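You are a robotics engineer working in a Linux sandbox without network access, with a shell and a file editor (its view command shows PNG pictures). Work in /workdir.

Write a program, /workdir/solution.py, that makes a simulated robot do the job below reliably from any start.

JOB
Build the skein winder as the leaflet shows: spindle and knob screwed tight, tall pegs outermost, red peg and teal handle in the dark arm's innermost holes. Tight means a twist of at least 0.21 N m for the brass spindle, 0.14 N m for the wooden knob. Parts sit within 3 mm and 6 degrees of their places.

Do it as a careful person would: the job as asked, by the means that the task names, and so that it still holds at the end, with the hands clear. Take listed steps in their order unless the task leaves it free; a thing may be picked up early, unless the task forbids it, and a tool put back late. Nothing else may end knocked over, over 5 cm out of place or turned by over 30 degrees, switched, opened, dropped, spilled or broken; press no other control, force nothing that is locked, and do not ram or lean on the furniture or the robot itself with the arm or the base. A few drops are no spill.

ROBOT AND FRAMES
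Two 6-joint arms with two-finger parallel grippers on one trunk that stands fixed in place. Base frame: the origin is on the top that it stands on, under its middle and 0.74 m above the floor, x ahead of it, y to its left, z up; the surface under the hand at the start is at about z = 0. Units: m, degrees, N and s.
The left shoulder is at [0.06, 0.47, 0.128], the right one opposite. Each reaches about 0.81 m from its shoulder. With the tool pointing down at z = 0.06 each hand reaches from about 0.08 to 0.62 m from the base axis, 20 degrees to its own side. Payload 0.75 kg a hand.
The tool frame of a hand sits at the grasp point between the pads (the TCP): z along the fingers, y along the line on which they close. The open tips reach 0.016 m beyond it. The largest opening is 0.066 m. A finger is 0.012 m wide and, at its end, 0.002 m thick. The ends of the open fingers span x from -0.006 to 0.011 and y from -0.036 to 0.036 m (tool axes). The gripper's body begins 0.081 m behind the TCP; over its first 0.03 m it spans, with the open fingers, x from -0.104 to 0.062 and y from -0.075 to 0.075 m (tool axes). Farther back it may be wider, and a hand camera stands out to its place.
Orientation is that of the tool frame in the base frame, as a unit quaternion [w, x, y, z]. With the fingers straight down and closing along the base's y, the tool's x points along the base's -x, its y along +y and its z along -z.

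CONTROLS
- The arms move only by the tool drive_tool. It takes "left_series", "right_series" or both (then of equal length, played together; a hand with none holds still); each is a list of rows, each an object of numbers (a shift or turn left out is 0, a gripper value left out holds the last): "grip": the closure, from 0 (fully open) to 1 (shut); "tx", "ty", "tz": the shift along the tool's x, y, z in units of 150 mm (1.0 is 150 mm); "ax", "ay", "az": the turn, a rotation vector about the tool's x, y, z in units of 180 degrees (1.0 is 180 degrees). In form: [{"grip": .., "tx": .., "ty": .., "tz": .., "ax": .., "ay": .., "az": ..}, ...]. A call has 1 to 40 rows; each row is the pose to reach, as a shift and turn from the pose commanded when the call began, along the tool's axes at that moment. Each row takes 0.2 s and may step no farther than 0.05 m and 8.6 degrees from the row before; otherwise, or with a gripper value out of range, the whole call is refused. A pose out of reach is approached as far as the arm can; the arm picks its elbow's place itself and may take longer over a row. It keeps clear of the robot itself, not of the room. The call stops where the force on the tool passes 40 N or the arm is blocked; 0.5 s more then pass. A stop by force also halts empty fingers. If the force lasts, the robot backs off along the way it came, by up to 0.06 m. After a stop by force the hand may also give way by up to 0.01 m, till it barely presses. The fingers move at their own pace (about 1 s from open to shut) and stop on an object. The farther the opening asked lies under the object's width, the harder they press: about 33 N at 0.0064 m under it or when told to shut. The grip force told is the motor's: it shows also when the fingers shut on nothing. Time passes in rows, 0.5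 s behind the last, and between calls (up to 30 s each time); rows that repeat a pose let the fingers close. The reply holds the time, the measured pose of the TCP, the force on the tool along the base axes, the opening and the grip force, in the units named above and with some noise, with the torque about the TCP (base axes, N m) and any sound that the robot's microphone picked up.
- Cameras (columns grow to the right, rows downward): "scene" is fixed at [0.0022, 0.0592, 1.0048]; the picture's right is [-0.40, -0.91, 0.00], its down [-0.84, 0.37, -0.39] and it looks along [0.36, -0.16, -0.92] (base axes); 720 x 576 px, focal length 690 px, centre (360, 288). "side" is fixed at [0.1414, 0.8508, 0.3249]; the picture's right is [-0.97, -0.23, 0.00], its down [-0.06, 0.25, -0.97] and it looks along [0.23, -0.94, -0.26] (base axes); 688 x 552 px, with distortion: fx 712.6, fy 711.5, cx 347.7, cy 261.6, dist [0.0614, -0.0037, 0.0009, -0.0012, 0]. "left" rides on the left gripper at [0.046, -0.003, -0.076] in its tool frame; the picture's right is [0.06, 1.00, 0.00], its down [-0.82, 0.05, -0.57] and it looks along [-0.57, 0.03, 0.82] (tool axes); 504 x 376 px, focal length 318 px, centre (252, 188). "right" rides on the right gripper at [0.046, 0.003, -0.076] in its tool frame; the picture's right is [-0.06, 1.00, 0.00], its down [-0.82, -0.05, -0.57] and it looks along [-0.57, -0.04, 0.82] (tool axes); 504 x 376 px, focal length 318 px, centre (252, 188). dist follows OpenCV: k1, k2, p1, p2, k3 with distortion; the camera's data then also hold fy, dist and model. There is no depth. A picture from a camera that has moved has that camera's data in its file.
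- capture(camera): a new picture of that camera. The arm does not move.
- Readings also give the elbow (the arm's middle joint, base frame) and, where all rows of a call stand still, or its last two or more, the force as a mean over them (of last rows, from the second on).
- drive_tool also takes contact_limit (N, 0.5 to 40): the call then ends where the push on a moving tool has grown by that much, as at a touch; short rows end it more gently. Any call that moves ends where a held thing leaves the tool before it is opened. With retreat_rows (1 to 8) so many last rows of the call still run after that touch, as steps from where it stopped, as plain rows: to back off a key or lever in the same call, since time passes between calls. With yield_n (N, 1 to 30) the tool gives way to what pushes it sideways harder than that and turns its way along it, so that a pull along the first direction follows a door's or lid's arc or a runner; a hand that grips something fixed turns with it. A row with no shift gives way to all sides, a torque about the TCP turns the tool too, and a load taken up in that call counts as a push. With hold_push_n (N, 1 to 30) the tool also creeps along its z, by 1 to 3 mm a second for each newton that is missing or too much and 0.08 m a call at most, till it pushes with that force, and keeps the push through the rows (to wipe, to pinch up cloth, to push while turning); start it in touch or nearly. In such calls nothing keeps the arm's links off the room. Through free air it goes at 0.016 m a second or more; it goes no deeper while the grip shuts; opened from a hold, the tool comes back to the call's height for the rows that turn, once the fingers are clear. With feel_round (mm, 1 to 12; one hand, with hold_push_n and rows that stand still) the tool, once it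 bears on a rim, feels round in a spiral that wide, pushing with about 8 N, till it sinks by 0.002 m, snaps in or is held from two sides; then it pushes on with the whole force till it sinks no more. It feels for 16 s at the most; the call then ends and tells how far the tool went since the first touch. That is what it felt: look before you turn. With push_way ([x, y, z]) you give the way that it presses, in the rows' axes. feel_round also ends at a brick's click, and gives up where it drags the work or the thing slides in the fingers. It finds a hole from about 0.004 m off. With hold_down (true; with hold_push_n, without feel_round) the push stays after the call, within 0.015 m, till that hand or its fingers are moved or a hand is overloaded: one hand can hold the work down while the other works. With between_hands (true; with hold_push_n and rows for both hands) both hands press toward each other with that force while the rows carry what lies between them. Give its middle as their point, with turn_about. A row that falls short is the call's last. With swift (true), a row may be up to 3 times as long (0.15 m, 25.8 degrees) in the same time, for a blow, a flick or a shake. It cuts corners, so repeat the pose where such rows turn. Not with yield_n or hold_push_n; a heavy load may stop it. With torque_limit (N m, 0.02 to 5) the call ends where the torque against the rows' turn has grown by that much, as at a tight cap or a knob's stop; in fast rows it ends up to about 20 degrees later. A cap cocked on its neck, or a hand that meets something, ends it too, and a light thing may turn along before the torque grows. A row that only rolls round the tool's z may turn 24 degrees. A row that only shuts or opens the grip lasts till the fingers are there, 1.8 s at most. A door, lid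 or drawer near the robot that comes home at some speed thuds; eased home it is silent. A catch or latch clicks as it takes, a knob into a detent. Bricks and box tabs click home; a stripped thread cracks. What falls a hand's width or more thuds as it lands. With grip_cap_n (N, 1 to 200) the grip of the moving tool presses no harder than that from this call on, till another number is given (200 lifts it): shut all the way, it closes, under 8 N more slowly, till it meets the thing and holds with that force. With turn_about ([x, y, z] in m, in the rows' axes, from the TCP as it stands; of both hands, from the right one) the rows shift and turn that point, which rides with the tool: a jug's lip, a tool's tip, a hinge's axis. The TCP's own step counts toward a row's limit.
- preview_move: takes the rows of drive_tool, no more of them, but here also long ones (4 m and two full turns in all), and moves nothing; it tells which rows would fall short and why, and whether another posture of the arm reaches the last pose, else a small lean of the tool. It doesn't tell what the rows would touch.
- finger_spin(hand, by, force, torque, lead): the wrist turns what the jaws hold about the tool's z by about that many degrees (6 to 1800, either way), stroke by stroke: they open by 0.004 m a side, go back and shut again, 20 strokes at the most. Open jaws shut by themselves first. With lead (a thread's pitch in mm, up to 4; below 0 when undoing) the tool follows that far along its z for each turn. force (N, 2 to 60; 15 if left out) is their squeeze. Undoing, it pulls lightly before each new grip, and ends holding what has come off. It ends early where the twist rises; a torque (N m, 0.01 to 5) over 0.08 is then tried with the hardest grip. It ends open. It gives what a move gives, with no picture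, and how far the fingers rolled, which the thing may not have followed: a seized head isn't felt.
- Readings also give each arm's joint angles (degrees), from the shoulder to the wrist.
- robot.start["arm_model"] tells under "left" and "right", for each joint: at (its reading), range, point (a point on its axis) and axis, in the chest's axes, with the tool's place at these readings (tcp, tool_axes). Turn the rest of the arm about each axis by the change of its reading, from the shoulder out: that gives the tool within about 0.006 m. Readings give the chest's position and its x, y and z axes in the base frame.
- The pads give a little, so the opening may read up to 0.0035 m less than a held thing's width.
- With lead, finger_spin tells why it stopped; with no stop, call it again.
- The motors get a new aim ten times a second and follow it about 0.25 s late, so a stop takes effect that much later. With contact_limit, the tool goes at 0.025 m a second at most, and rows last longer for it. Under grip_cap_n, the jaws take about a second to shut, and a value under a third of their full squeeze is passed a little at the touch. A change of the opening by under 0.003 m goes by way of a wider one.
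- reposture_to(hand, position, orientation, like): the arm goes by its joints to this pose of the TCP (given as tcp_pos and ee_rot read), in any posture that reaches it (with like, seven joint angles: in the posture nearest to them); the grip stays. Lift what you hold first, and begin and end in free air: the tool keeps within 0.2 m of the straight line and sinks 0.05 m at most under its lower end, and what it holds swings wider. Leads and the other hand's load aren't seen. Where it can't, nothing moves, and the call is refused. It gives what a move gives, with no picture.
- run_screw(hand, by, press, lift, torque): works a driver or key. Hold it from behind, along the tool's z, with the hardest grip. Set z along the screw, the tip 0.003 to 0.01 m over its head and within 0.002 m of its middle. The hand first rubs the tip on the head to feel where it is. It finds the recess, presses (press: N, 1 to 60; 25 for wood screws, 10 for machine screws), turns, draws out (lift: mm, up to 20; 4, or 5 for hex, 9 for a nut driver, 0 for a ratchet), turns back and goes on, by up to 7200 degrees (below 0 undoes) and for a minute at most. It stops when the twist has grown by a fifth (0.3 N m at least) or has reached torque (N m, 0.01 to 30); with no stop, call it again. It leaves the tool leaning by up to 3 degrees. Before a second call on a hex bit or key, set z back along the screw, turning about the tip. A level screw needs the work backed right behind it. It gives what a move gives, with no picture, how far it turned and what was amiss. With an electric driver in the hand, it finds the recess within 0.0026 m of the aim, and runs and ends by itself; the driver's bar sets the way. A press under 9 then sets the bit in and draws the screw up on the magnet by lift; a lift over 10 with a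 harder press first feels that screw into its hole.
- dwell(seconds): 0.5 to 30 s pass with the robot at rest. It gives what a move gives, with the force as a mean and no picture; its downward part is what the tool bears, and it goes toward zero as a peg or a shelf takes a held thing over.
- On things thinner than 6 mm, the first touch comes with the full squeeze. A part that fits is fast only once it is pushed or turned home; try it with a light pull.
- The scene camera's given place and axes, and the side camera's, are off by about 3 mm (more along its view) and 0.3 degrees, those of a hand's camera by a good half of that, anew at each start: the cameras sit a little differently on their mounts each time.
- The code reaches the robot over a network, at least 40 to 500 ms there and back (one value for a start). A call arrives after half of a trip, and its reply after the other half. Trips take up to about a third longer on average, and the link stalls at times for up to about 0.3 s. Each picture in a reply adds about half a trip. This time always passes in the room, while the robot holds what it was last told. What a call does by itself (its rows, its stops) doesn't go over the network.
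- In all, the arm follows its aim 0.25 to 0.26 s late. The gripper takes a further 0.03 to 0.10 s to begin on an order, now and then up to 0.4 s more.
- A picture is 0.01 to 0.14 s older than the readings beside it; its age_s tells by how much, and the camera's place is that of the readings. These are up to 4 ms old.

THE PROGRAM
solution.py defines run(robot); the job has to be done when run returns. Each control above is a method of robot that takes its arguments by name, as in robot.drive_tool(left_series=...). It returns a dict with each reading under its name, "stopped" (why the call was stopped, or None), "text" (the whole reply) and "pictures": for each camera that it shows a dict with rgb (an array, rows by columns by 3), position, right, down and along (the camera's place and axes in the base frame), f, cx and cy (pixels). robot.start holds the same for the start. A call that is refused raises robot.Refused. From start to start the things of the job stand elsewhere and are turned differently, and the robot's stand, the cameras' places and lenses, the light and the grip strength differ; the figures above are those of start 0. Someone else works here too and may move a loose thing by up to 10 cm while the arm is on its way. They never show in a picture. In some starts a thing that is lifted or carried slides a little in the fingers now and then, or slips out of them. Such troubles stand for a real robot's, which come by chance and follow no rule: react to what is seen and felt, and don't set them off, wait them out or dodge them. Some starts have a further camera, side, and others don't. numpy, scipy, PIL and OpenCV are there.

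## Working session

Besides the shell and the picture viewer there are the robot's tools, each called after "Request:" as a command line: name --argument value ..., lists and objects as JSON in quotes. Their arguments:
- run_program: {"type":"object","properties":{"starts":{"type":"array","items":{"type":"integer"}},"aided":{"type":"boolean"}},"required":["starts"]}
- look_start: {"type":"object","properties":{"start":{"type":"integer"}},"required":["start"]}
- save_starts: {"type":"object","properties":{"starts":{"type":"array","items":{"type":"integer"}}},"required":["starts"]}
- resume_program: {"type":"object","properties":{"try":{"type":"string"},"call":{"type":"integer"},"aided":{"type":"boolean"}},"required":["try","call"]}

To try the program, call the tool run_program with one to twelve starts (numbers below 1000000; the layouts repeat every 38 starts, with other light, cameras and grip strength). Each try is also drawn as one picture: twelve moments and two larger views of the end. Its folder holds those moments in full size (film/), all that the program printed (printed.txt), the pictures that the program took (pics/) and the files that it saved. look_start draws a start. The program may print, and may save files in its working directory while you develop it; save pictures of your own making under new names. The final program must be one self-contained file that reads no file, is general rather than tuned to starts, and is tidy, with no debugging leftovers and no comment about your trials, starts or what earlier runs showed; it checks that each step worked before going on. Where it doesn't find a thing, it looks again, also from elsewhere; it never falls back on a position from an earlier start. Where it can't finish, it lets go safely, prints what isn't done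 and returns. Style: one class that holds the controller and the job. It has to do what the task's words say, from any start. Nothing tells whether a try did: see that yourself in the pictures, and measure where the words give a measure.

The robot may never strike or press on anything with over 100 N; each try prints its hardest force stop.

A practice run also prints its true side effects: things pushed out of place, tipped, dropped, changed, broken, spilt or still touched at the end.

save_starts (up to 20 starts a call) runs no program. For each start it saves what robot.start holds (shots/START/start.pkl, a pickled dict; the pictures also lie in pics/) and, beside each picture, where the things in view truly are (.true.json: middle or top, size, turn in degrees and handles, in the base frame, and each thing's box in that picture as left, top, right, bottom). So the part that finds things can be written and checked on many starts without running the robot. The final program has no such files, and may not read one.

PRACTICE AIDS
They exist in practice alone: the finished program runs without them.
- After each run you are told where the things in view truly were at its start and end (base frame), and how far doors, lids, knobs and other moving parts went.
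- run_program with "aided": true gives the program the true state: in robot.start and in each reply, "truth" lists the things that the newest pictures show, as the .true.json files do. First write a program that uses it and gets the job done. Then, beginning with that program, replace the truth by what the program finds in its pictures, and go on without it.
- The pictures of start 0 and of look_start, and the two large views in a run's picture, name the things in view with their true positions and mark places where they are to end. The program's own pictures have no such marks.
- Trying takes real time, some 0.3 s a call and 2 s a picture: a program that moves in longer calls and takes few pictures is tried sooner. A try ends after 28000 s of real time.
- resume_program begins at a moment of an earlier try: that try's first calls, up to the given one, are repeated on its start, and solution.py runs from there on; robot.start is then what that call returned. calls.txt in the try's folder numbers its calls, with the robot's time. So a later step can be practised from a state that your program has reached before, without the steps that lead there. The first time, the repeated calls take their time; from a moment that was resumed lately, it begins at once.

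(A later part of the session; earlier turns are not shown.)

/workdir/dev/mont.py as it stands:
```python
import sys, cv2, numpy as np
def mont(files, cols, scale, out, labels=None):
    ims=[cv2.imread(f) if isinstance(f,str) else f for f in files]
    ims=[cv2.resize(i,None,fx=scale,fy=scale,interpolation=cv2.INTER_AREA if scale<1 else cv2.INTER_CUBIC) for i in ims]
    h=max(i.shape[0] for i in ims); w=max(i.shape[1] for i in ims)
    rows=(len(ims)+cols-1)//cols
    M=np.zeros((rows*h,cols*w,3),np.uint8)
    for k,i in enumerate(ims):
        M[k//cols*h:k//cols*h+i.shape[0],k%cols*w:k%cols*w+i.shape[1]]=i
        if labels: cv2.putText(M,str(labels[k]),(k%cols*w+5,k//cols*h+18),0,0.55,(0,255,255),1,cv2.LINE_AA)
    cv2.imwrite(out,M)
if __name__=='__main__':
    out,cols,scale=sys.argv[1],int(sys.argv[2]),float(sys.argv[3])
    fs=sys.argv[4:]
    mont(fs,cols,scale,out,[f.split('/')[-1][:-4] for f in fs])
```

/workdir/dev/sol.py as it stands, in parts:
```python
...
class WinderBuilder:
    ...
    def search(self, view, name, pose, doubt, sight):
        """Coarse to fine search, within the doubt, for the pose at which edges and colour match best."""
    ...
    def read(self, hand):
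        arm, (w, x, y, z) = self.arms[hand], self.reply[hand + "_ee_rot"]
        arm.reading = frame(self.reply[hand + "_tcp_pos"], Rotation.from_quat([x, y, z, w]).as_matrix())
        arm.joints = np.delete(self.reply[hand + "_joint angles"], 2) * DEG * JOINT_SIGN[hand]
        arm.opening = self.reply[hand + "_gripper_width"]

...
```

```bash
cd /workdir; dev/lg 026_start0 586 800 | cut -c1-200; ls runs/026_start0 runs/026_start0/film | head -120
```

```text
586 LOOK left [0. 0.2 0.1] pam:0.77/2 dam:0.92/4 knb:0.77/2 fot:0.72/3 crt?:0.99/3
586 . released 0.1 -0.2 z-0.3 r-0 0 -0 l-6/5 F-4
586 DONE knob t=1070
586 PART tall peg 1 r 0 z100 g16 c0.4 
591 LOOK right [-1.1 -0.2 -0.3] bod:0.85/1 ta3:0.73/1 ta1:0.66/2 ta2:0.67/1 ta4:0.75/1
594 LOOK right [-0.3 0.1 -0.4] bod:0.74/2 ta1:0.66/3 ta2:0.68/1 ta3:0.68/1 ta4:0.77/1
604 LOOK right [-0.3 0.1 -0.2] bod:0.76/0 ta1:0.52/4 ta2:0.78/5 ta4:0.84/1
607 LOOK right [-1.1 0.2 -0.1] pam:0.93/1 ta1:0.82/4 bod:0.74/1 dam:0.89/2 knb:0.73/7 fot:0.87/4 crt?:0.72/4 ta2:0.81/1
609 LOOK right [-0.9 -0.1 -0.5] pam:0.94/1 ta1:0.78/1 bod:0.66/1 fot:0.78/1 dam:0.88/1 knb:0.65/4 ser:0.57/2 crt?:0.81/7
615 . trimmed -0.4 -0.3 z17.7 r-0 0 0 l-1/1 F-0
620 . sunk 2.2 0.2 z-5.7 r-1 1 0 l-1/1 F4
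622 LOOK right [-0.4 -0.2 -0.5] pam:0.95/5 ta1:0.56/3 bod:0.61/1 fot:0.75/1 ser:0.75/2 dam?:0.77/8 crt?:0.43/4 knb:0.94/2
622 . seen 0.1 -0.2 z0.2 r-4 -0 -1 l2/1 F6
627 LOOK right [-0.6 -0.1 -0.1] pam:0.91/9 ta1:0.67/6 bod:0.72/1 dam:0.89/2 knb:0.76/9 fot:0.83/2 ser?:0.95/24 crt?:0.41/3 ta2?:0.90/1
627 . released 0.2 0.1 z2.5 r0 -1 0 l-8/1 F-3
627 DONE tall peg 1 t=1140
627 PART tall peg 2 r -12 z61 g16 c1.0 
631 LOOK right [-0. 0. -0.2] bod:0.64/0 reg:0.78/7 ta2:0.71/4
634 LOOK right [-0.5 -0.4 -0.1] ta2:0.73/3 reg:0.76/6 bod:0.72/1
646 LOOK right [-0. 0.2 -0. ] ta2:0.63/1 bod:0.62/4 reg:0.54/1
649 LOOK right [-0.6 0. -0.1] pam:0.78/2 ta2:0.69/2 dam:0.86/10 crt:0.91/9 knb:0.93/1 ser:0.96/2 fot?:0.35/176
651 LOOK right [-0.2 -0.2 -0.4] pam:0.74/1 ta2:0.55/0 crt?:0.94/2 dam?:0.87/4 fot?:0.37/31
657 . trimmed -0.1 0.8 z16.7 r-0 0 -0 l-0/3 F-0
661 . sunk 0.1 -1.2 z-5.7 r-1 -1 -1 l2/3 F3
663 LOOK right [-0.9 -0.3 -0.4] pam:0.68/2 ta2:0.65/7 crt?:0.91/11
663 . seen 2.4 -0.3 z-7.4 r-4 -0 -1 l3/3 F-1
668 LOOK right [-0.5 0. -0.2] pam:0.91/3 dam:0.92/7 ta2:0.62/18 crt?:0.82/3 fot?:0.33/41 ser:0.85/2 knb:0.87/1
668 . released -0.0 0.0 z-0.4 r-0 1 0 l8/3 F-3
668 DONE tall peg 2 t=1206
668 PART tall peg 3 r 0 z100 g16 c0.5 
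671 LOOK right [-0.4 -0. -0.4] bod:0.90/2 ta3:0.61/2 reg:0.85/4
674 LOOK right [-0.5 0.1 -0.5] ta3:0.62/4 bod:0.79/3
683 LOOK right [-0.3 -0. 0.4] ta3!:0.38/6 bod:0.85/2
686 LOOK right [-0.9 -0.3 0.5] pam:0.90/10 ta3:0.74/3 dam:0.63/5 fot:0.89/4 ta2:0.89/4 bod?:0.99/0
688 LOOK right [ 0.1 -0.1 -0.7] pam:0.93/2 dam:0.70/9 ta3:0.76/0 fot:0.91/2 ta2:0.94/8
690 . trimmed 0.9 1.0 z19.6 r-0 -0 0 l4/6 F2
695 . sunk 0.2 0.5 z-5.2 r-2 1 0 l5/6 F4
697 LOOK right [-0.8 -0.2 -0.2] pam:0.95/3 ta3:0.75/1 dam:0.77/29 fot:0.89/3 ta2?:0.90/6
697 . seen -0.9 -1.0 z0.6 r-6 4 1 l5/6 F5
702 LOOK right [-0.6 -0.2 -0.3] pam:0.89/9 dam:0.72/9 fot:0.87/2 ta3:0.76/4 ta2:0.89/5 crt?:0.89/1 bod?:0.98/1
702 . released -0.2 0.2 z2.9 r-0 -0 0 l-1/6 F-4
702 DONE tall peg 3 t=1266
702 PART tall peg 4 r 0 z61 g16 c0.3 
705 LOOK right [-0.4 -0.1 -1.1] ta4:0.70/2 bod:0.84/2
708 LOOK right [-0.3 0. -0.4] ta4:0.70/5 bod:0.63/2
713 LOOK right [-0.1 0.4 0.5] ta4:0.68/3 bod?:0.44/2
717 LOOK right [-0. -0. 0.2] dam:0.89/4 ta4:0.83/4
719 LOOK right [-0.5 -0.4 -0.1] dam:0.84/10 ta4:0.78/1 fot?:0.97/8
720 . trimmed 0.8 0.4 z16.0 r-0 -0 0 l-19/0 F3
728 . sunk 0.2 1.0 z-10.1 r-0 1 -0 l-7/0 F9
730 LOOK right [-0.3 -0. -0.2] dam:0.87/7 ta4:0.68/2
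730 . seen 0.3 -0.2 z1.5 r-2 -4 -0 l1/0 F7
735 LOOK right [-0.3 -0.1 0. ] ta4:0.72/18 dam:0.85/2 fot?:0.96/2
735 . released 0.0 -0.0 z1.1 r-1 -0 -0 l-6/0 F-4
735 DONE tall peg 4 t=1322
736 STOP None
736 . SETBACK the right arm was stopped on its way: it is out of reach 
738 LOOK scene [-0.6 -0.1 -0.6] bod:0.72/2 dam:0.65/4824 pam:0.83/3 fot?:0.40/50 crt:0.60/11 ta1:0.70/5 ta3:0.87/33 ta4:0.73/111 hae:0.74/4 knb:0.85/4 ta2:0.80/10 reg:0.81/4
741 LOOK right [-0.1 0.1 -0.4] reg:0.79/6 bod:0.99/6
741 PART red peg r 0 z49 g16 c0.6 
743 LOOK right [-0.4 0.2 -0.1] reg:0.85/3 bod:0.93/2
746 LOOK right [-0.3 0.1 -0.2] reg:0.89/3 bod:0.90/1
759 LOOK right [-0.4 -0.2 -0.2] reg:0.90/3 bod:0.90/2
762 LOOK right [-0.6 -0.1 -1.2] dam?:0.15/134 pam?:0.05/936 reg!:0.43/487 fot?:0.03/22 knb!:0.12/68 bod?:0.88/2 crt?:0.23/5
764 LOOK right [ 0. -0.2 -0.5] dam?:0.08/127 pam?:0.05/287 reg!:0.47/426 fot?:0.04/17 knb!:0.06/14 crt?:0.14/10 bod?:0.89/1
770 . trimmed 0.7 0.6 z21.5 r2 -6 -1 l0/2 F0
778 . sunk 1.9 6.1 z-2.2 r2 -6 -1 l12/2 F23
780 LOOK right [-0. 0.1 -0.3] dam?:0.09/6 fot?:0.11/13 pam?:0.03/5 reg:0.60/15 knb?:0.01/4 crt?:0.13/1 ser?:0.11/15
780 . seen 2.3 6.3 z-1.9 r2 -7 -0 l6/2 F17
785 LOOK right [-0.1 0.3 -0.1] dam!:0.04/3 pam?:0.05/8 fot?:0.04/11 reg!:0.14/4 knb!:0.14/25 ta4?:0.00/0 crt?:0.06/1 bod?:0.91/1
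785 . SETBACK the red peg is not where it was 
788 LOOK scene [-0.2 0.1 -0.1] bod:0.77/2 dam!:0.35/24 pam!:0.06/15 crt!:0.14/3 fot?:0.11/10 ta2!:0.44/55 ta1!:0.25/6 ta3!:0.43/9 knb!:0.31/12 hae:0.73/3 ta4!:0.00/0
791 LOOK right [-0.4 -0.7 -0.4] dam?:0.20/3 pam?:0.13/44 reg!:0.17/119 ta3!:0.24/9 crt?:0.16/17 knb!:0.08/2 fot?:0.04/8 ser!:0.17/8 ta2?:0.18/6
791 . SETBACK the red peg cannot be picked up 
795 LOOK scene [-0.2 0. -0.1] bod:0.78/1 dam!:0.10/5 pam!:0.05/13 crt?:0.12/15 fot?:0.11/10 ta2!:0.41/59 ta1!:0.33/13 ta3!:0.42/13 knb!:0.30/39 reg:0.85/312 hae:0.73/4 ta4!:0.00/0
798 LOOK right [-0.4 -0.6 -0.6] dam?:0.22/19 pam?:0.14/33 ta3!:0.26/7 reg!:0.32/162 crt?:0.23/31 fot?:0.15/11 knb!:0.02/16 ser!:0.06/18
798 . SETBACK the red peg cannot be picked up 
runs/026_start0:
calls.log
calls.txt
film
film.png
log.txt
o_0003_scene.jpg
o_0006_left.jpg
o_0008_left.jpg
o_0010_left.jpg
o_0012_left.jpg
o_0014_left.jpg
o_0018_right.jpg
o_0021_right.jpg
o_0023_right.jpg
o_0028_right.jpg
o_0031_right.jpg
o_0036_left.jpg
o_0040_left.jpg
o_0054_left.jpg
o_0058_left.jpg
o_0060_left.jpg
o_0068_left.jpg
o_0073_left.jpg
o_0079_right.jpg
o_0082_right.jpg
o_0094_right.jpg
o_0097_right.jpg
o_0099_right.jpg
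o_0113_right.jpg
o_0118_right.jpg
o_0121_right.jpg
o_0123_right.jpg
o_0126_right.jpg
o_0131_right.jpg
o_0133_right.jpg
o_0135_right.jpg
o_0150_right.jpg
o_0159_right.jpg
o_0171_right.jpg
o_0185_right.jpg
o_0197_right.jpg
o_0212_right.jpg
o_0226_right.jpg
o_0255_right.jpg
o_0259_right.jpg
o_0263_right.jpg
o_0269_right.jpg
o_0272_right.jpg
o_0274_right.jpg
o_0290_right.jpg
o_0295_right.jpg
o_0300_left.jpg
o_0303_left.jpg
o_0308_left.jpg
o_0310_left.jpg
o_0312_left.jpg
o_0329_left.jpg
o_0334_left.jpg
o_0336_left.jpg
o_0339_left.jpg
o_0344_left.jpg
o_0348_left.jpg
o_0350_left.jpg
o_0362_left.jpg
o_0367_left.jpg
o_0371_right.jpg
o_0374_right.jpg
o_0379_right.jpg
o_0383_right.jpg
o_0385_right.jpg
o_0399_right.jpg
o_0404_right.jpg
o_0409_left.jpg
o_0411_left.jpg
o_0414_left.jpg
o_0420_left.jpg
o_0422_left.jpg
o_0424_left.jpg
o_0437_left.jpg
o_0446_left.jpg
o_0459_left.jpg
o_0476_left.jpg
o_0495_left.jpg
o_0513_left.jpg
o_0528_left.jpg
o_0545_left.jpg
o_0560_left.jpg
o_0586_left.jpg
o_0591_right.jpg
o_0594_right.jpg
o_0604_right.jpg
o_0607_right.jpg
o_0609_right.jpg
o_0622_right.jpg
o_0627_right.jpg
o_0631_right.jpg
o_0634_right.jpg
o_0646_right.jpg
o_0649_right.jpg
o_0651_right.jpg
o_0663_right.jpg
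o_0668_right.jpg
o_0671_right.jpg
o_0674_right.jpg
o_0683_right.jpg
o_0686_right.jpg
o_0688_right.jpg
o_0697_right.jpg
o_0702_right.jpg
o_0705_right.jpg
o_0708_right.jpg
o_0713_right.jpg
o_0717_right.jpg
o_0719_right.jpg
o_0730_right.jpg
o_0735_right.jpg
o_0738_scene.jpg
o_0741_right.jpg
o_0743_right.jpg
```

```bash
cd /workdir/runs/026_start0; python3 ../../dev/mont.py /tmp/m.jpg 2 1 o_0735_right.jpg o_0738_scene.jpg o_0762_right.jpg o_0788_scene.jpg; grep -E '^(736|737|760|761) ' calls.log | cut -c1-1200
```

```text
736 drive_tool {'right_series': 29} :: t: 1325.8
737 drive_tool {'right_series': 34} :: t: 1333.6
760 drive_tool {'right_series': 23} :: t: 1375.8
761 drive_tool {'right_series': 1} :: t: 1376.8
```

View /tmp/m.jpg

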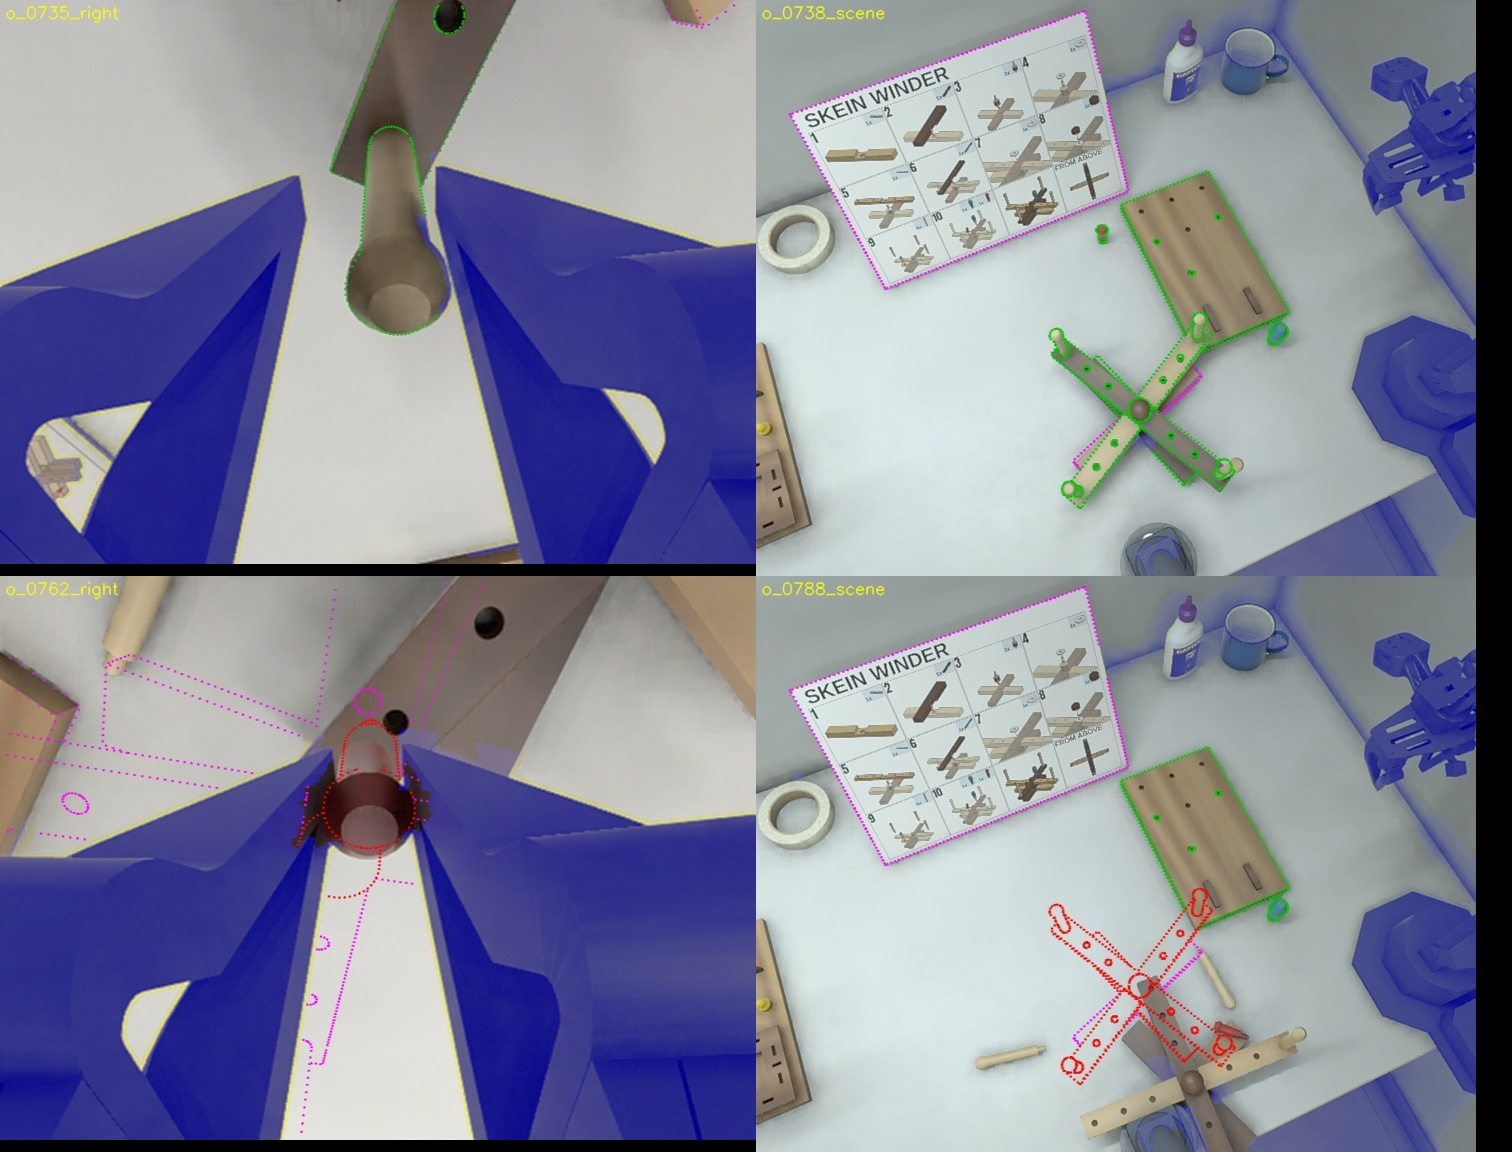

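```bash
cd /workdir/runs/026_start0; python3 - <<'E'
import re
t=open('calls.log').read()
for m in re.finditer(r'^(\d+) (\w+) (\{.*?\}) :: (.*?)(?=^\d+ \w+ \{|\Z)',t,re.S|re.M):
    n=int(m[1])
    if 735<=n<=762 and m[2]!='capture':
        b=m[4]
        g=lambda k:(re.search(k+r': (.*)',b) or [0,''])[1]
        extra=[l for l in b.split('\n') if l and not l.startswith(('left_','right_','chest','t:','left joints','right joints'))]
        print(n,m[3],g('right_tcp_pos'),g('right_joint angles'),g('right_ft_force'),extra)
E
cat printed.txt | tail; ls film
```

```text
736 {'right_series': 29} [0.2822, 0.036, 0.1678] [67.3, 53.8, 0.0, 14.7, -3.0, 112.6, -3.8] [-2.1, -5.0, -1.1] ['right hand out of reach, approached as far as the arm can: row 2 (row 2: the arm is stretched; short by 0.003 m and 0.0 degrees)']
737 {'right_series': 34} [0.2649, -0.4449, 0.2626] [9.2, -29.6, 0.0, 111.2, -2.3, 96.8, 10.3] [4.5, 0.7, 4.2] []
739 {'right_series': 21} [0.4286, -0.1596, 0.104] [41.6, 17.2, 0.0, 92.4, -4.2, 54.9, 2.0] [-5.5, -4.9, 0.7] []
740 {'right_series': 1} [0.4336, -0.1627, 0.1045] [40.8, 17.2, 0.0, 92.5, -4.1, 54.2, 1.8] [8.2, 7.1, -0.2] []
742 {'right_series': 15} [0.4753, -0.1229, 0.1029] [41.3, 39.7, 0.0, 54.0, -3.8, 85.2, -2.4] [-9.4, -9.7, -1.8] []
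744 {'right_series': 2} [0.4758, -0.1222, 0.1025] [41.3, 39.9, 0.0, 53.6, -3.8, 85.3, -2.4] [-5.8, -5.5, -0.9] []
745 {'right_series': 5} [0.476, -0.1217, 0.0767] [41.3, 40.6, 0.0, 57.2, -3.9, 80.9, -2.6] [1.9, 1.3, 3.8] []
747 {'right_series': 3} [0.4765, -0.1235, 0.0594] [41.2, 41.7, 0.0, 58.7, -3.8, 78.9, -2.7] [0.5, 1.9, 4.0] []
748 {'right_series': 3} [0.4757, -0.1241, 0.0429] [41.1, 42.1, 0.0, 61.1, -3.9, 76.0, -2.7] [4.3, 3.0, 1.4] ['heard: thud, thud']
749 {'right_series': 1} [0.4737, -0.1238, 0.044] [41.3, 42.1, 0.0, 60.9, -3.9, 76.6, -2.5] [0.5, 0.8, -4.2] []
750 {'right_series': 1} [0.4762, -0.1225, 0.0488] [41.3, 42.1, 0.0, 60.0, -3.9, 77.0, -2.8] [3.7, 2.7, -2.3] []
751 {'right_series': 1} [0.4772, -0.1222, 0.0483] [41.1, 42.0, 0.0, 60.2, -3.7, 76.5, -2.8] [8.5, 8.4, -0.1] []
752 {'right_series': 1} [0.4751, -0.1238, 0.0454] [41.1, 42.0, 0.0, 60.8, -3.7, 76.5, -2.5] [8.3, 6.0, -1.7] []
753 {'right_series': 1} [0.4742, -0.1247, 0.0457] [41.1, 42.0, 0.0, 60.8, -3.6, 76.8, -2.7] [-3.2, -3.1, -3.1] []
754 {'right_series': 1} [0.4755, -0.1244, 0.0467] [41.1, 42.0, 0.0, 60.6, -3.6, 76.7, -2.7] [-2.4, -1.6, -1.4] []
755 {'right_series': 1} [0.4767, -0.1228, 0.0468] [41.1, 42.0, 0.0, 60.6, -3.6, 76.2, -2.7] [4.8, 3.6, -0.6] []
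756 {'right_series': 1} [0.4755, -0.1239, 0.0467] [41.1, 41.9, 0.0, 60.6, -3.6, 76.6, -2.7] [-3.6, -3.3, -2.5] []
757 {'right_series': 2} [0.475, -0.1231, 0.0472] [41.2, 41.9, 0.0, 60.6, -3.6, 76.6, -2.6] [3.6, 4.2, -0.1] []
758 {'right_series': 7} [0.4753, -0.1225, 0.077] [41.2, 40.9, 0.0, 56.6, -3.6, 81.8, -2.8] [1.5, 0.6, -5.3] []
760 {'right_series': 23} [0.1419, -0.0693, 0.144] [81.4, 12.6, 0.0, 90.0, -6.1, 79.8, 41.3] [-0.5, 1.4, 3.5] []
761 {'right_series': 1} [0.1372, -0.0724, 0.1361] [81.4, 12.8, 0.0, 91.3, -4.9, 79.1, 40.1] [-0.2, -1.1, 1.9] []
00_0s.png
01_60s.png
02_119s.png
03_196s.png
04_276s.png
05_425s.png
06_591s.png
07_864s.png
08_1011s.png
09_1247s.png
10_1405s.png
11_1503s.png
```

View /workdir/runs/026_start0/film.png

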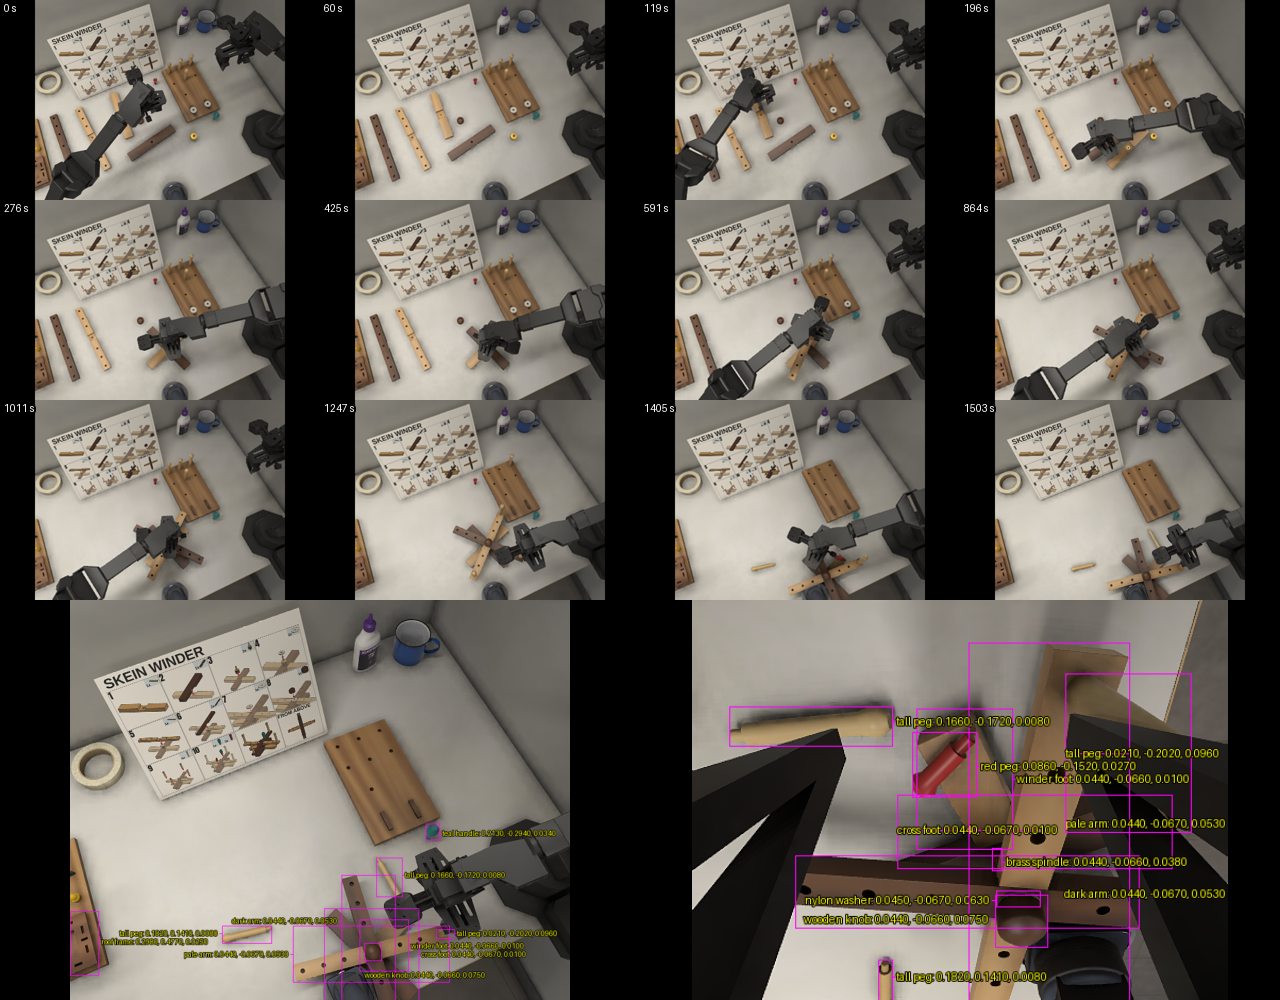

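```bash
cd /workdir/runs/026_start0; ls | grep -v '^o_'; ls pics | tail -32 | tr '\n' ' '; sed -n '735,762p' calls.txt | cut -c1-200; grep -n "heard" calls.log | head -20
```

```text
calls.log
calls.txt
film
film.png
log.txt
pics
printed.txt
solution.py
state_cross_foot.pkl
state_dark_arm.pkl
state_exc.pkl
state_first_washer.pkl
state_foot.pkl
state_knob.pkl
state_pale_arm.pkl
state_second_washer.pkl
state_spindle.pkl
state_tall_peg_1.pkl
state_tall_peg_2.pkl
state_tall_peg_3.pkl
state_tall_peg_4.pkl
791_right.json 791_right.png 794_scene.json 794_scene.png 797_right.json 797_right.png 799_right.json 799_right.png 802_right.json 802_right.png 815_right.json 815_right.png 818_right.json 818_right.png 820_right.json 820_right.png 836_right.json 836_right.png 842_right.json 842_right.png 845_scene.json 845_scene.png 848_right.json 848_right.png 852_scene.json 852_scene.png 855_right.json 855_right.png 858_scene.json 858_scene.png 861_right.json 861_right.png 735 1322.6 s capture
736 1325.8 s drive_tool
737 1333.6 s drive_tool
738 1333.9 s capture
739 1341.0 s drive_tool
740 1342.1 s drive_tool
741 1342.5 s capture
742 1348.2 s drive_tool
743 1348.5 s capture
744 1350.8 s drive_tool
745 1352.6 s drive_tool
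746 1353.0 s capture
747 1355.1 s drive_tool
748 1356.5 s drive_tool
749 1357.6 s drive_tool
750 1358.8 s drive_tool
751 1359.8 s drive_tool
752 1360.9 s drive_tool
753 1362.0 s drive_tool
754 1363.0 s drive_tool
755 1364.1 s drive_tool
756 1365.1 s drive_tool
757 1366.8 s drive_tool
758 1369.0 s drive_tool
759 1369.4 s capture
760 1375.8 s drive_tool
761 1376.8 s drive_tool
762 1377.2 s capture
13019:heard: thud, thud
```

```bash
cd /workdir/runs/026_start0; python3 - <<'E'
import cv2,numpy as np
a=cv2.imread('pics/794_scene.png')[280:560,260:540]; a=cv2.resize(a,None,fx=3,fy=3,interpolation=cv2.INTER_CUBIC)
b=cv2.imread('film/09_1247s.png'); c=cv2.imread('film/10_1405s.png'); print(b.shape)
b=cv2.resize(b,(720,576))[280:560,260:540]; b=cv2.resize(b,None,fx=3,fy=3,interpolation=cv2.INTER_CUBIC)
cv2.imwrite('/tmp/m.jpg',np.hstack([b,a]))
E
```

```text
(400, 640, 3)
```

View /tmp/m.jpg

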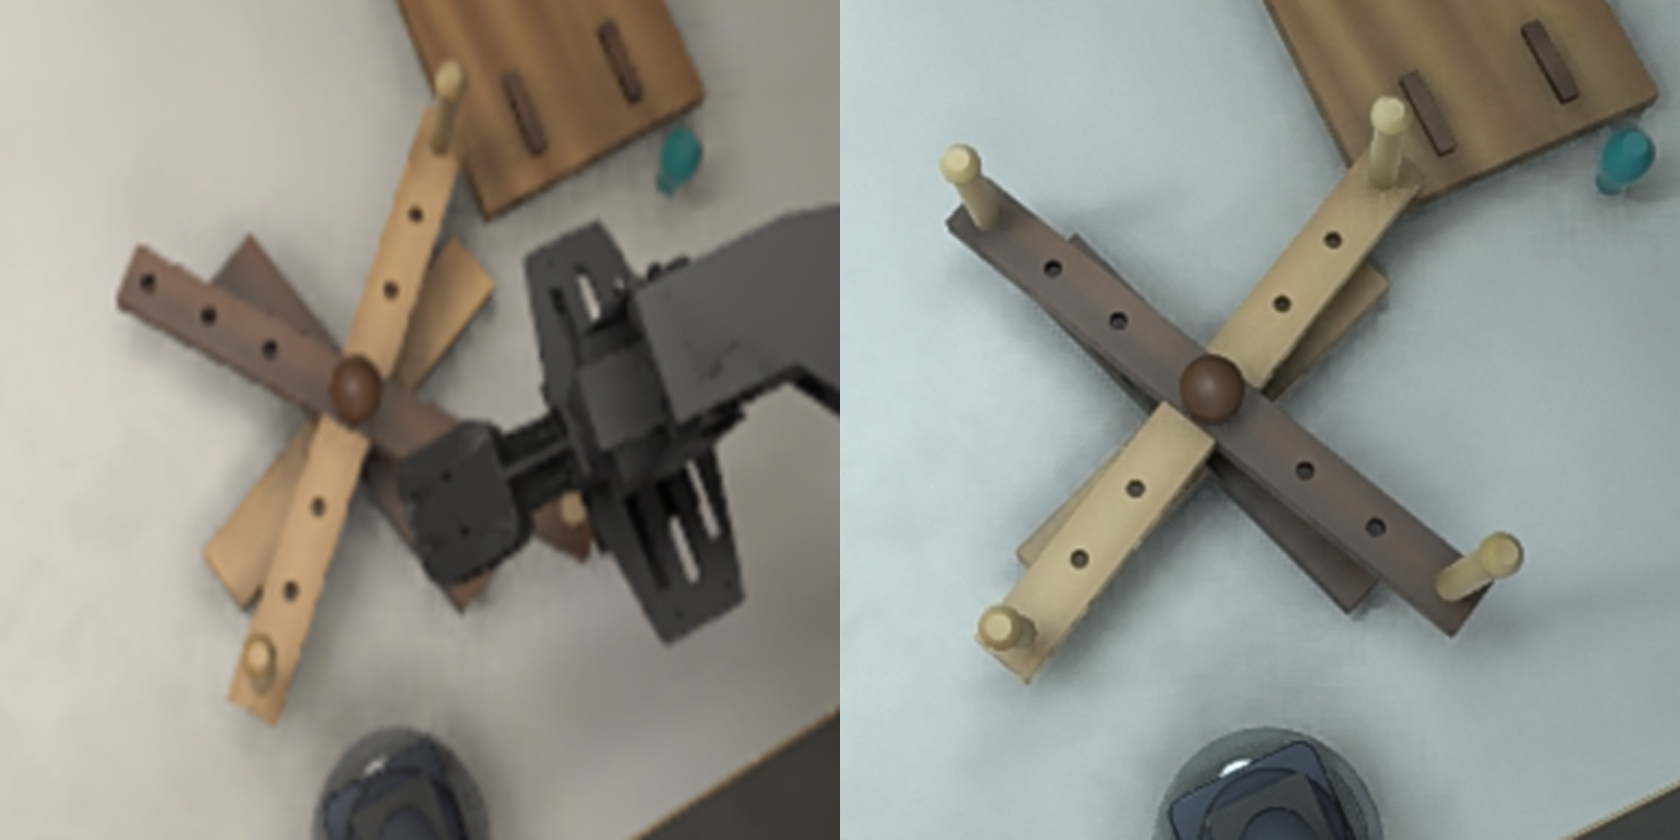

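```bash
cd /workdir; cat > dev/cl.py <<'E'
#!/usr/bin/env python3
# cl.py RUN hand from to : calls in short
import re,sys
run,hand,a,b=sys.argv[1],sys.argv[2],int(sys.argv[3]),int(sys.argv[4])
t=open(f'/workdir/runs/{run}/calls.log').read()
for m in re.finditer(r'^(\d+) (\w+) (\{.*?\}) :: (.*?)(?=^\d+ \w+ \{|\Z)',t,re.S|re.M):
    n=int(m[1]); body=m[4]
    extra=[l for l in body.split('\n') if l and not l.startswith(('left_','right_','chest','t:','left joints','right joints'))]
    if m[2]!='capture' and (a<=n<=b or a==0 and b==0 and extra):
        h=hand if hand in('left','right') else ('left' if 'left' in m[3] else 'right')
        g=lambda k:(re.search(h+k+r': (.*)',body) or [0,''])[1].replace(' ','')
        print(n,h[0],re.sub(r"\{'\w+': ",'',m[3])[:-1],g('_tcp_pos'),g('_joint angles'),g('_ft_force'),g('_gripper_width'),' '.join(extra)[:230])
E
chmod +x dev/cl.py; for s in 2 3 5 7 19 30; do echo == $s; dev/cl.py 026_start$s x 0 0 | grep -v "torque against" | cut -c1-330| head -14; done
```

```text
== 2
236 r 19, 'torque_limit': 0.1 [0.1746,-0.0272,0.0444] [75.9,26.6,0.0,88.1,-1.2,66.1,-46.4] [-0.6,-0.6,-0.3] 0.027 stopped in row 14 (right hand): the torque grew by the amount asked; the commanded pose is now the measured one
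495 r 24 [0.2023,-0.3697,0.0819] [35.1,-26.2,0.0,144.5,0.1,64.9,-3.2] [-1.9,-1.6,-0.9] 0.0658 the right upper arm leant on something, up to 34 N stops so far: 1 stopped in row 23 (right hand): the arm was blocked (upper arm on something outside); the commanded pose is now the measured one
496 r 7 [0.2032,-0.3688,0.1028] [35.1,-26.2,0.0,140.2,0.1,71.7,-3.2] [1.6,1.5,3.6] 0.0658 the right upper arm leant on something, up to 45 N hardest press of base, trunk or arm so far: 45 N stops so far: 2 stopped in row 7 (right hand): the arm was blocked (upper arm on something outside); the commanded pose is now the
497 r 14 [0.2529,-0.4427,0.2671] [8.4,-29.7,0.0,110.3,-0.3,100.7,6.1] [0.5,0.6,-4.7] 0.0658 hardest press of base, trunk or arm so far: 45 N stops so far: 2
499 r 13 [0.2024,-0.3803,0.073] [33.4,-15.5,0.0,139.7,-1.1,72.5,-1.5] [1.4,-0.1,2.4] 0.0658 hardest press of base, trunk or arm so far: 45 N stops so far: 2
501 r 27 [0.2334,-0.402,0.0607] [-0.7,9.1,0.0,129.1,20.6,87.6,-163.5] [5.3,0.3,-3.7] 0.0658 hardest press of base, trunk or arm so far: 45 N stops so far: 2
503 r 2 [0.2332,-0.402,0.0609] [-0.7,9.0,0.0,129.1,20.6,87.7,-163.5] [5.4,0.6,-3.7] 0.046 hardest press of base, trunk or arm so far: 45 N stops so far: 2
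504 r 5 [0.2155,-0.3935,0.0406] [1.2,10.1,0.0,133.5,21.7,82.3,-164.0] [1.1,-0.3,3.0] 0.046 hardest press of base, trunk or arm so far: 45 N stops so far: 2
506 r 3 [0.2049,-0.3883,0.0302] [2.4,10.4,0.0,136.2,22.7,78.8,-164.6] [1.3,-1.1,2.6] 0.046 hardest press of base, trunk or arm so far: 45 N stops so far: 2
507 r 3 [0.1962,-0.382,0.0231] [3.8,10.7,0.0,138.2,24.0,76.3,-164.8] [1.8,-0.8,2.3] 0.046 hardest press of base, trunk or arm so far: 45 N stops so far: 2
508 r 1 [0.1959,-0.3819,0.0222] [3.7,10.9,0.0,138.3,24.0,76.2,-164.8] [1.6,-0.3,2.6] 0.046 hardest press of base, trunk or arm so far: 45 N stops so far: 2
509 r 1 [0.1965,-0.3836,0.0221] [2.9,10.9,0.0,138.3,24.1,76.2,-165.0] [2.6,0.6,0.1] 0.046 hardest press of base, trunk or arm so far: 45 N stops so far: 2
510 r 1 [0.195,-0.3824,0.0225] [3.4,10.9,0.0,138.5,24.2,76.2,-164.9] [-0.7,-0.3,0.1] 0.046 hardest press of base, trunk or arm so far: 45 N stops so far: 2
511 r 1 [0.1952,-0.3828,0.0225] [3.2,10.9,0.0,138.5,24.1,76.2,-165.8] [-1.7,-0.1,0.5] 0.046 hardest press of base, trunk or arm so far: 45 N stops so far: 2
== 3
== 5
24 r 37 [0.4412,-0.0546,0.1229] [48.5,55.3,0.0,20.8,-3.1,106.2,-62.8] [10.7,11.7,1.0] 0.0659 right hand out of reach, approached as far as the arm can: row 2 (row 2: joint 3 at its end (1 is at the shoulder); short by 0.018 m and 0.0 degrees)
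== 7
23 r 30 [0.2706,-0.329,0.0697] [35.3,-26.5,0.0,152.3,-4.0,27.3,-0.7] [-0.9,-1.0,-4.6] 0.0661 the right upper arm leant on something, up to 46 N hardest press of base, trunk or arm so far: 46 N stops so far: 1 stopped in row 30 (right hand): the arm was blocked (upper arm on something outside); the commanded pose is now th
== 19
256 r 13, 'torque_limit': 0.1 [0.1894,0.0474,0.0463] [75.2,41.4,0.0,61.7,2.1,77.6,-30.7] [1.7,7.6,2.5] 0.0268 stopped in row 4 (right hand): the torque grew by the amount asked; the commanded pose is now the measured one
753 r 19, 'torque_limit': 0.1 [0.2256,0.0502,0.0868] [71.5,43.5,0.0,49.9,2.4,87.5,60.6] [1.2,7.5,3.6] 0.0284 stopped in row 9 (right hand): the torque grew by the amount asked; the commanded pose is now the measured one
1176 r 2 [0.1418,-0.0451,0.1045] [77.9,19.9,0.0,86.8,2.6,77.1,-4.4] [-1.1,-0.8,0.2] 0.0275 heard: thud
== 30
235 l 19, 'torque_limit': 0.1 [0.1701,-0.0662,0.0477] [79.0,44.4,0.0,55.8,-1.6,80.0,57.6] [-0.6,2.5,0.0] 0.0269 stopped in row 13 (left hand): the torque grew by the amount asked; the commanded pose is now the measured one
432 r 14 [0.1579,-0.3629,0.1008] [33.5,-30.5,0.0,144.5,10.4,75.8,37.1] [4.2,2.2,1.1] 0.0657 right hand out of reach, approached as far as the arm can: row 12 (row 12: the arm would meet the robot's body; short by 0.005 m and 0.0 degrees)
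437 r 1 [0.1569,-0.3614,0.0997] [34.3,-30.0,0.0,144.5,10.5,75.6,37.3] [3.9,1.5,1.6] 0.0657 right hand out of reach, approached as far as the arm can: row 1 (row 1: the arm would meet the robot's body; short by 0.007 m and 2.0 degrees)
438 r 1 [0.1568,-0.3614,0.0996] [34.3,-30.0,0.0,144.5,10.6,75.6,37.3] [3.7,1.2,0.7] 0.0657 right hand out of reach, approached as far as the arm can: row 1 (row 1: the arm would meet the robot's body; short by 0.008 m and 2.0 degrees)
441 r 6 [0.1525,-0.3608,0.0902] [35.1,-29.4,0.0,146.1,11.0,73.5,38.0] [0.8,-0.3,3.1] 0.0438 right hand out of reach, approached as far as the arm can: row 3 (row 3: the arm would meet the robot's body; short by 0.008 m and 0.0 degrees)
442 r 1 [0.1524,-0.3608,0.0901] [35.1,-29.4,0.0,146.2,11.0,73.5,38.0] [-0.4,0.7,3.5] 0.0438 right hand out of reach, approached as far as the arm can: row 1 (row 1: the arm would meet the robot's body; short by 0.024 m and 1.0 degrees)
443 r 1 [0.1523,-0.3609,0.09] [35.1,-29.4,0.0,146.2,11.0,73.5,38.0] [0.1,-0.2,1.7] 0.0438 right hand out of reach, approached as far as the arm can: row 1 (row 1: the arm would meet the robot's body; short by 0.023 m and 1.0 degrees)
444 r 1 [0.1523,-0.361,0.0899] [35.1,-29.4,0.0,146.2,11.0,73.5,38.0] [0.0,0.0,3.3] 0.0438 right hand out of reach, approached as far as the arm can: row 1 (row 1: the arm would meet the robot's body; short by 0.024 m and 1.0 degrees)
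446 r 7 [0.1521,-0.3611,0.0897] [35.0,-29.4,0.0,146.3,11.0,73.5,38.0] [-0.2,-0.2,2.6] 0.0438 right hand out of reach, approached as far as the arm can: row 1 (row 1: the arm would meet the robot's body; short by 0.008 m and 1.0 degrees)
447 r 2 [0.152,-0.3613,0.0896] [35.0,-29.4,0.0,146.3,11.0,73.5,38.0] [-0.8,-0.3,2.3] 0.0438 right hand out of reach, approached as far as the arm can: row 1 (row 1: the arm would meet the robot's body; short by 0.02 m and 1.0 degrees)
448 r 2 [0.1519,-0.3613,0.0895] [35.0,-29.4,0.0,146.3,11.0,73.5,38.0] [-0.1,-0.1,2.7] 0.0438 right hand out of reach, approached as far as the arm can: row 1 (row 1: the arm would meet the robot's body; short by 0.02 m and 1.0 degrees)
449 r 2 [0.1519,-0.3614,0.0895] [35.0,-29.4,0.0,146.3,11.0,73.5,38.0] [-0.4,0.4,1.6] 0.0438 right hand out of reach, approached as far as the arm can: row 1 (row 1: the arm would meet the robot's body; short by 0.019 m and 1.0 degrees)
450 r 9 [0.1518,-0.3614,0.0894] [35.0,-29.4,0.0,146.3,11.0,73.5,38.0] [-0.4,-0.1,1.8] 0.0438 right hand out of reach, approached as far as the arm can: row 1 (row 1: the arm would meet the robot's body; short by 0.008 m and 1.0 degrees)
451 r 2 [0.1518,-0.3614,0.0893] [35.0,-29.4,0.0,146.3,11.0,73.5,38.0] [-0.3,0.5,1.8] 0.0438 right hand out of reach, approached as far as the arm can: row 1 (row 1: the arm would meet the robot's body; short by 0.026 m and 1.0 degrees)
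```

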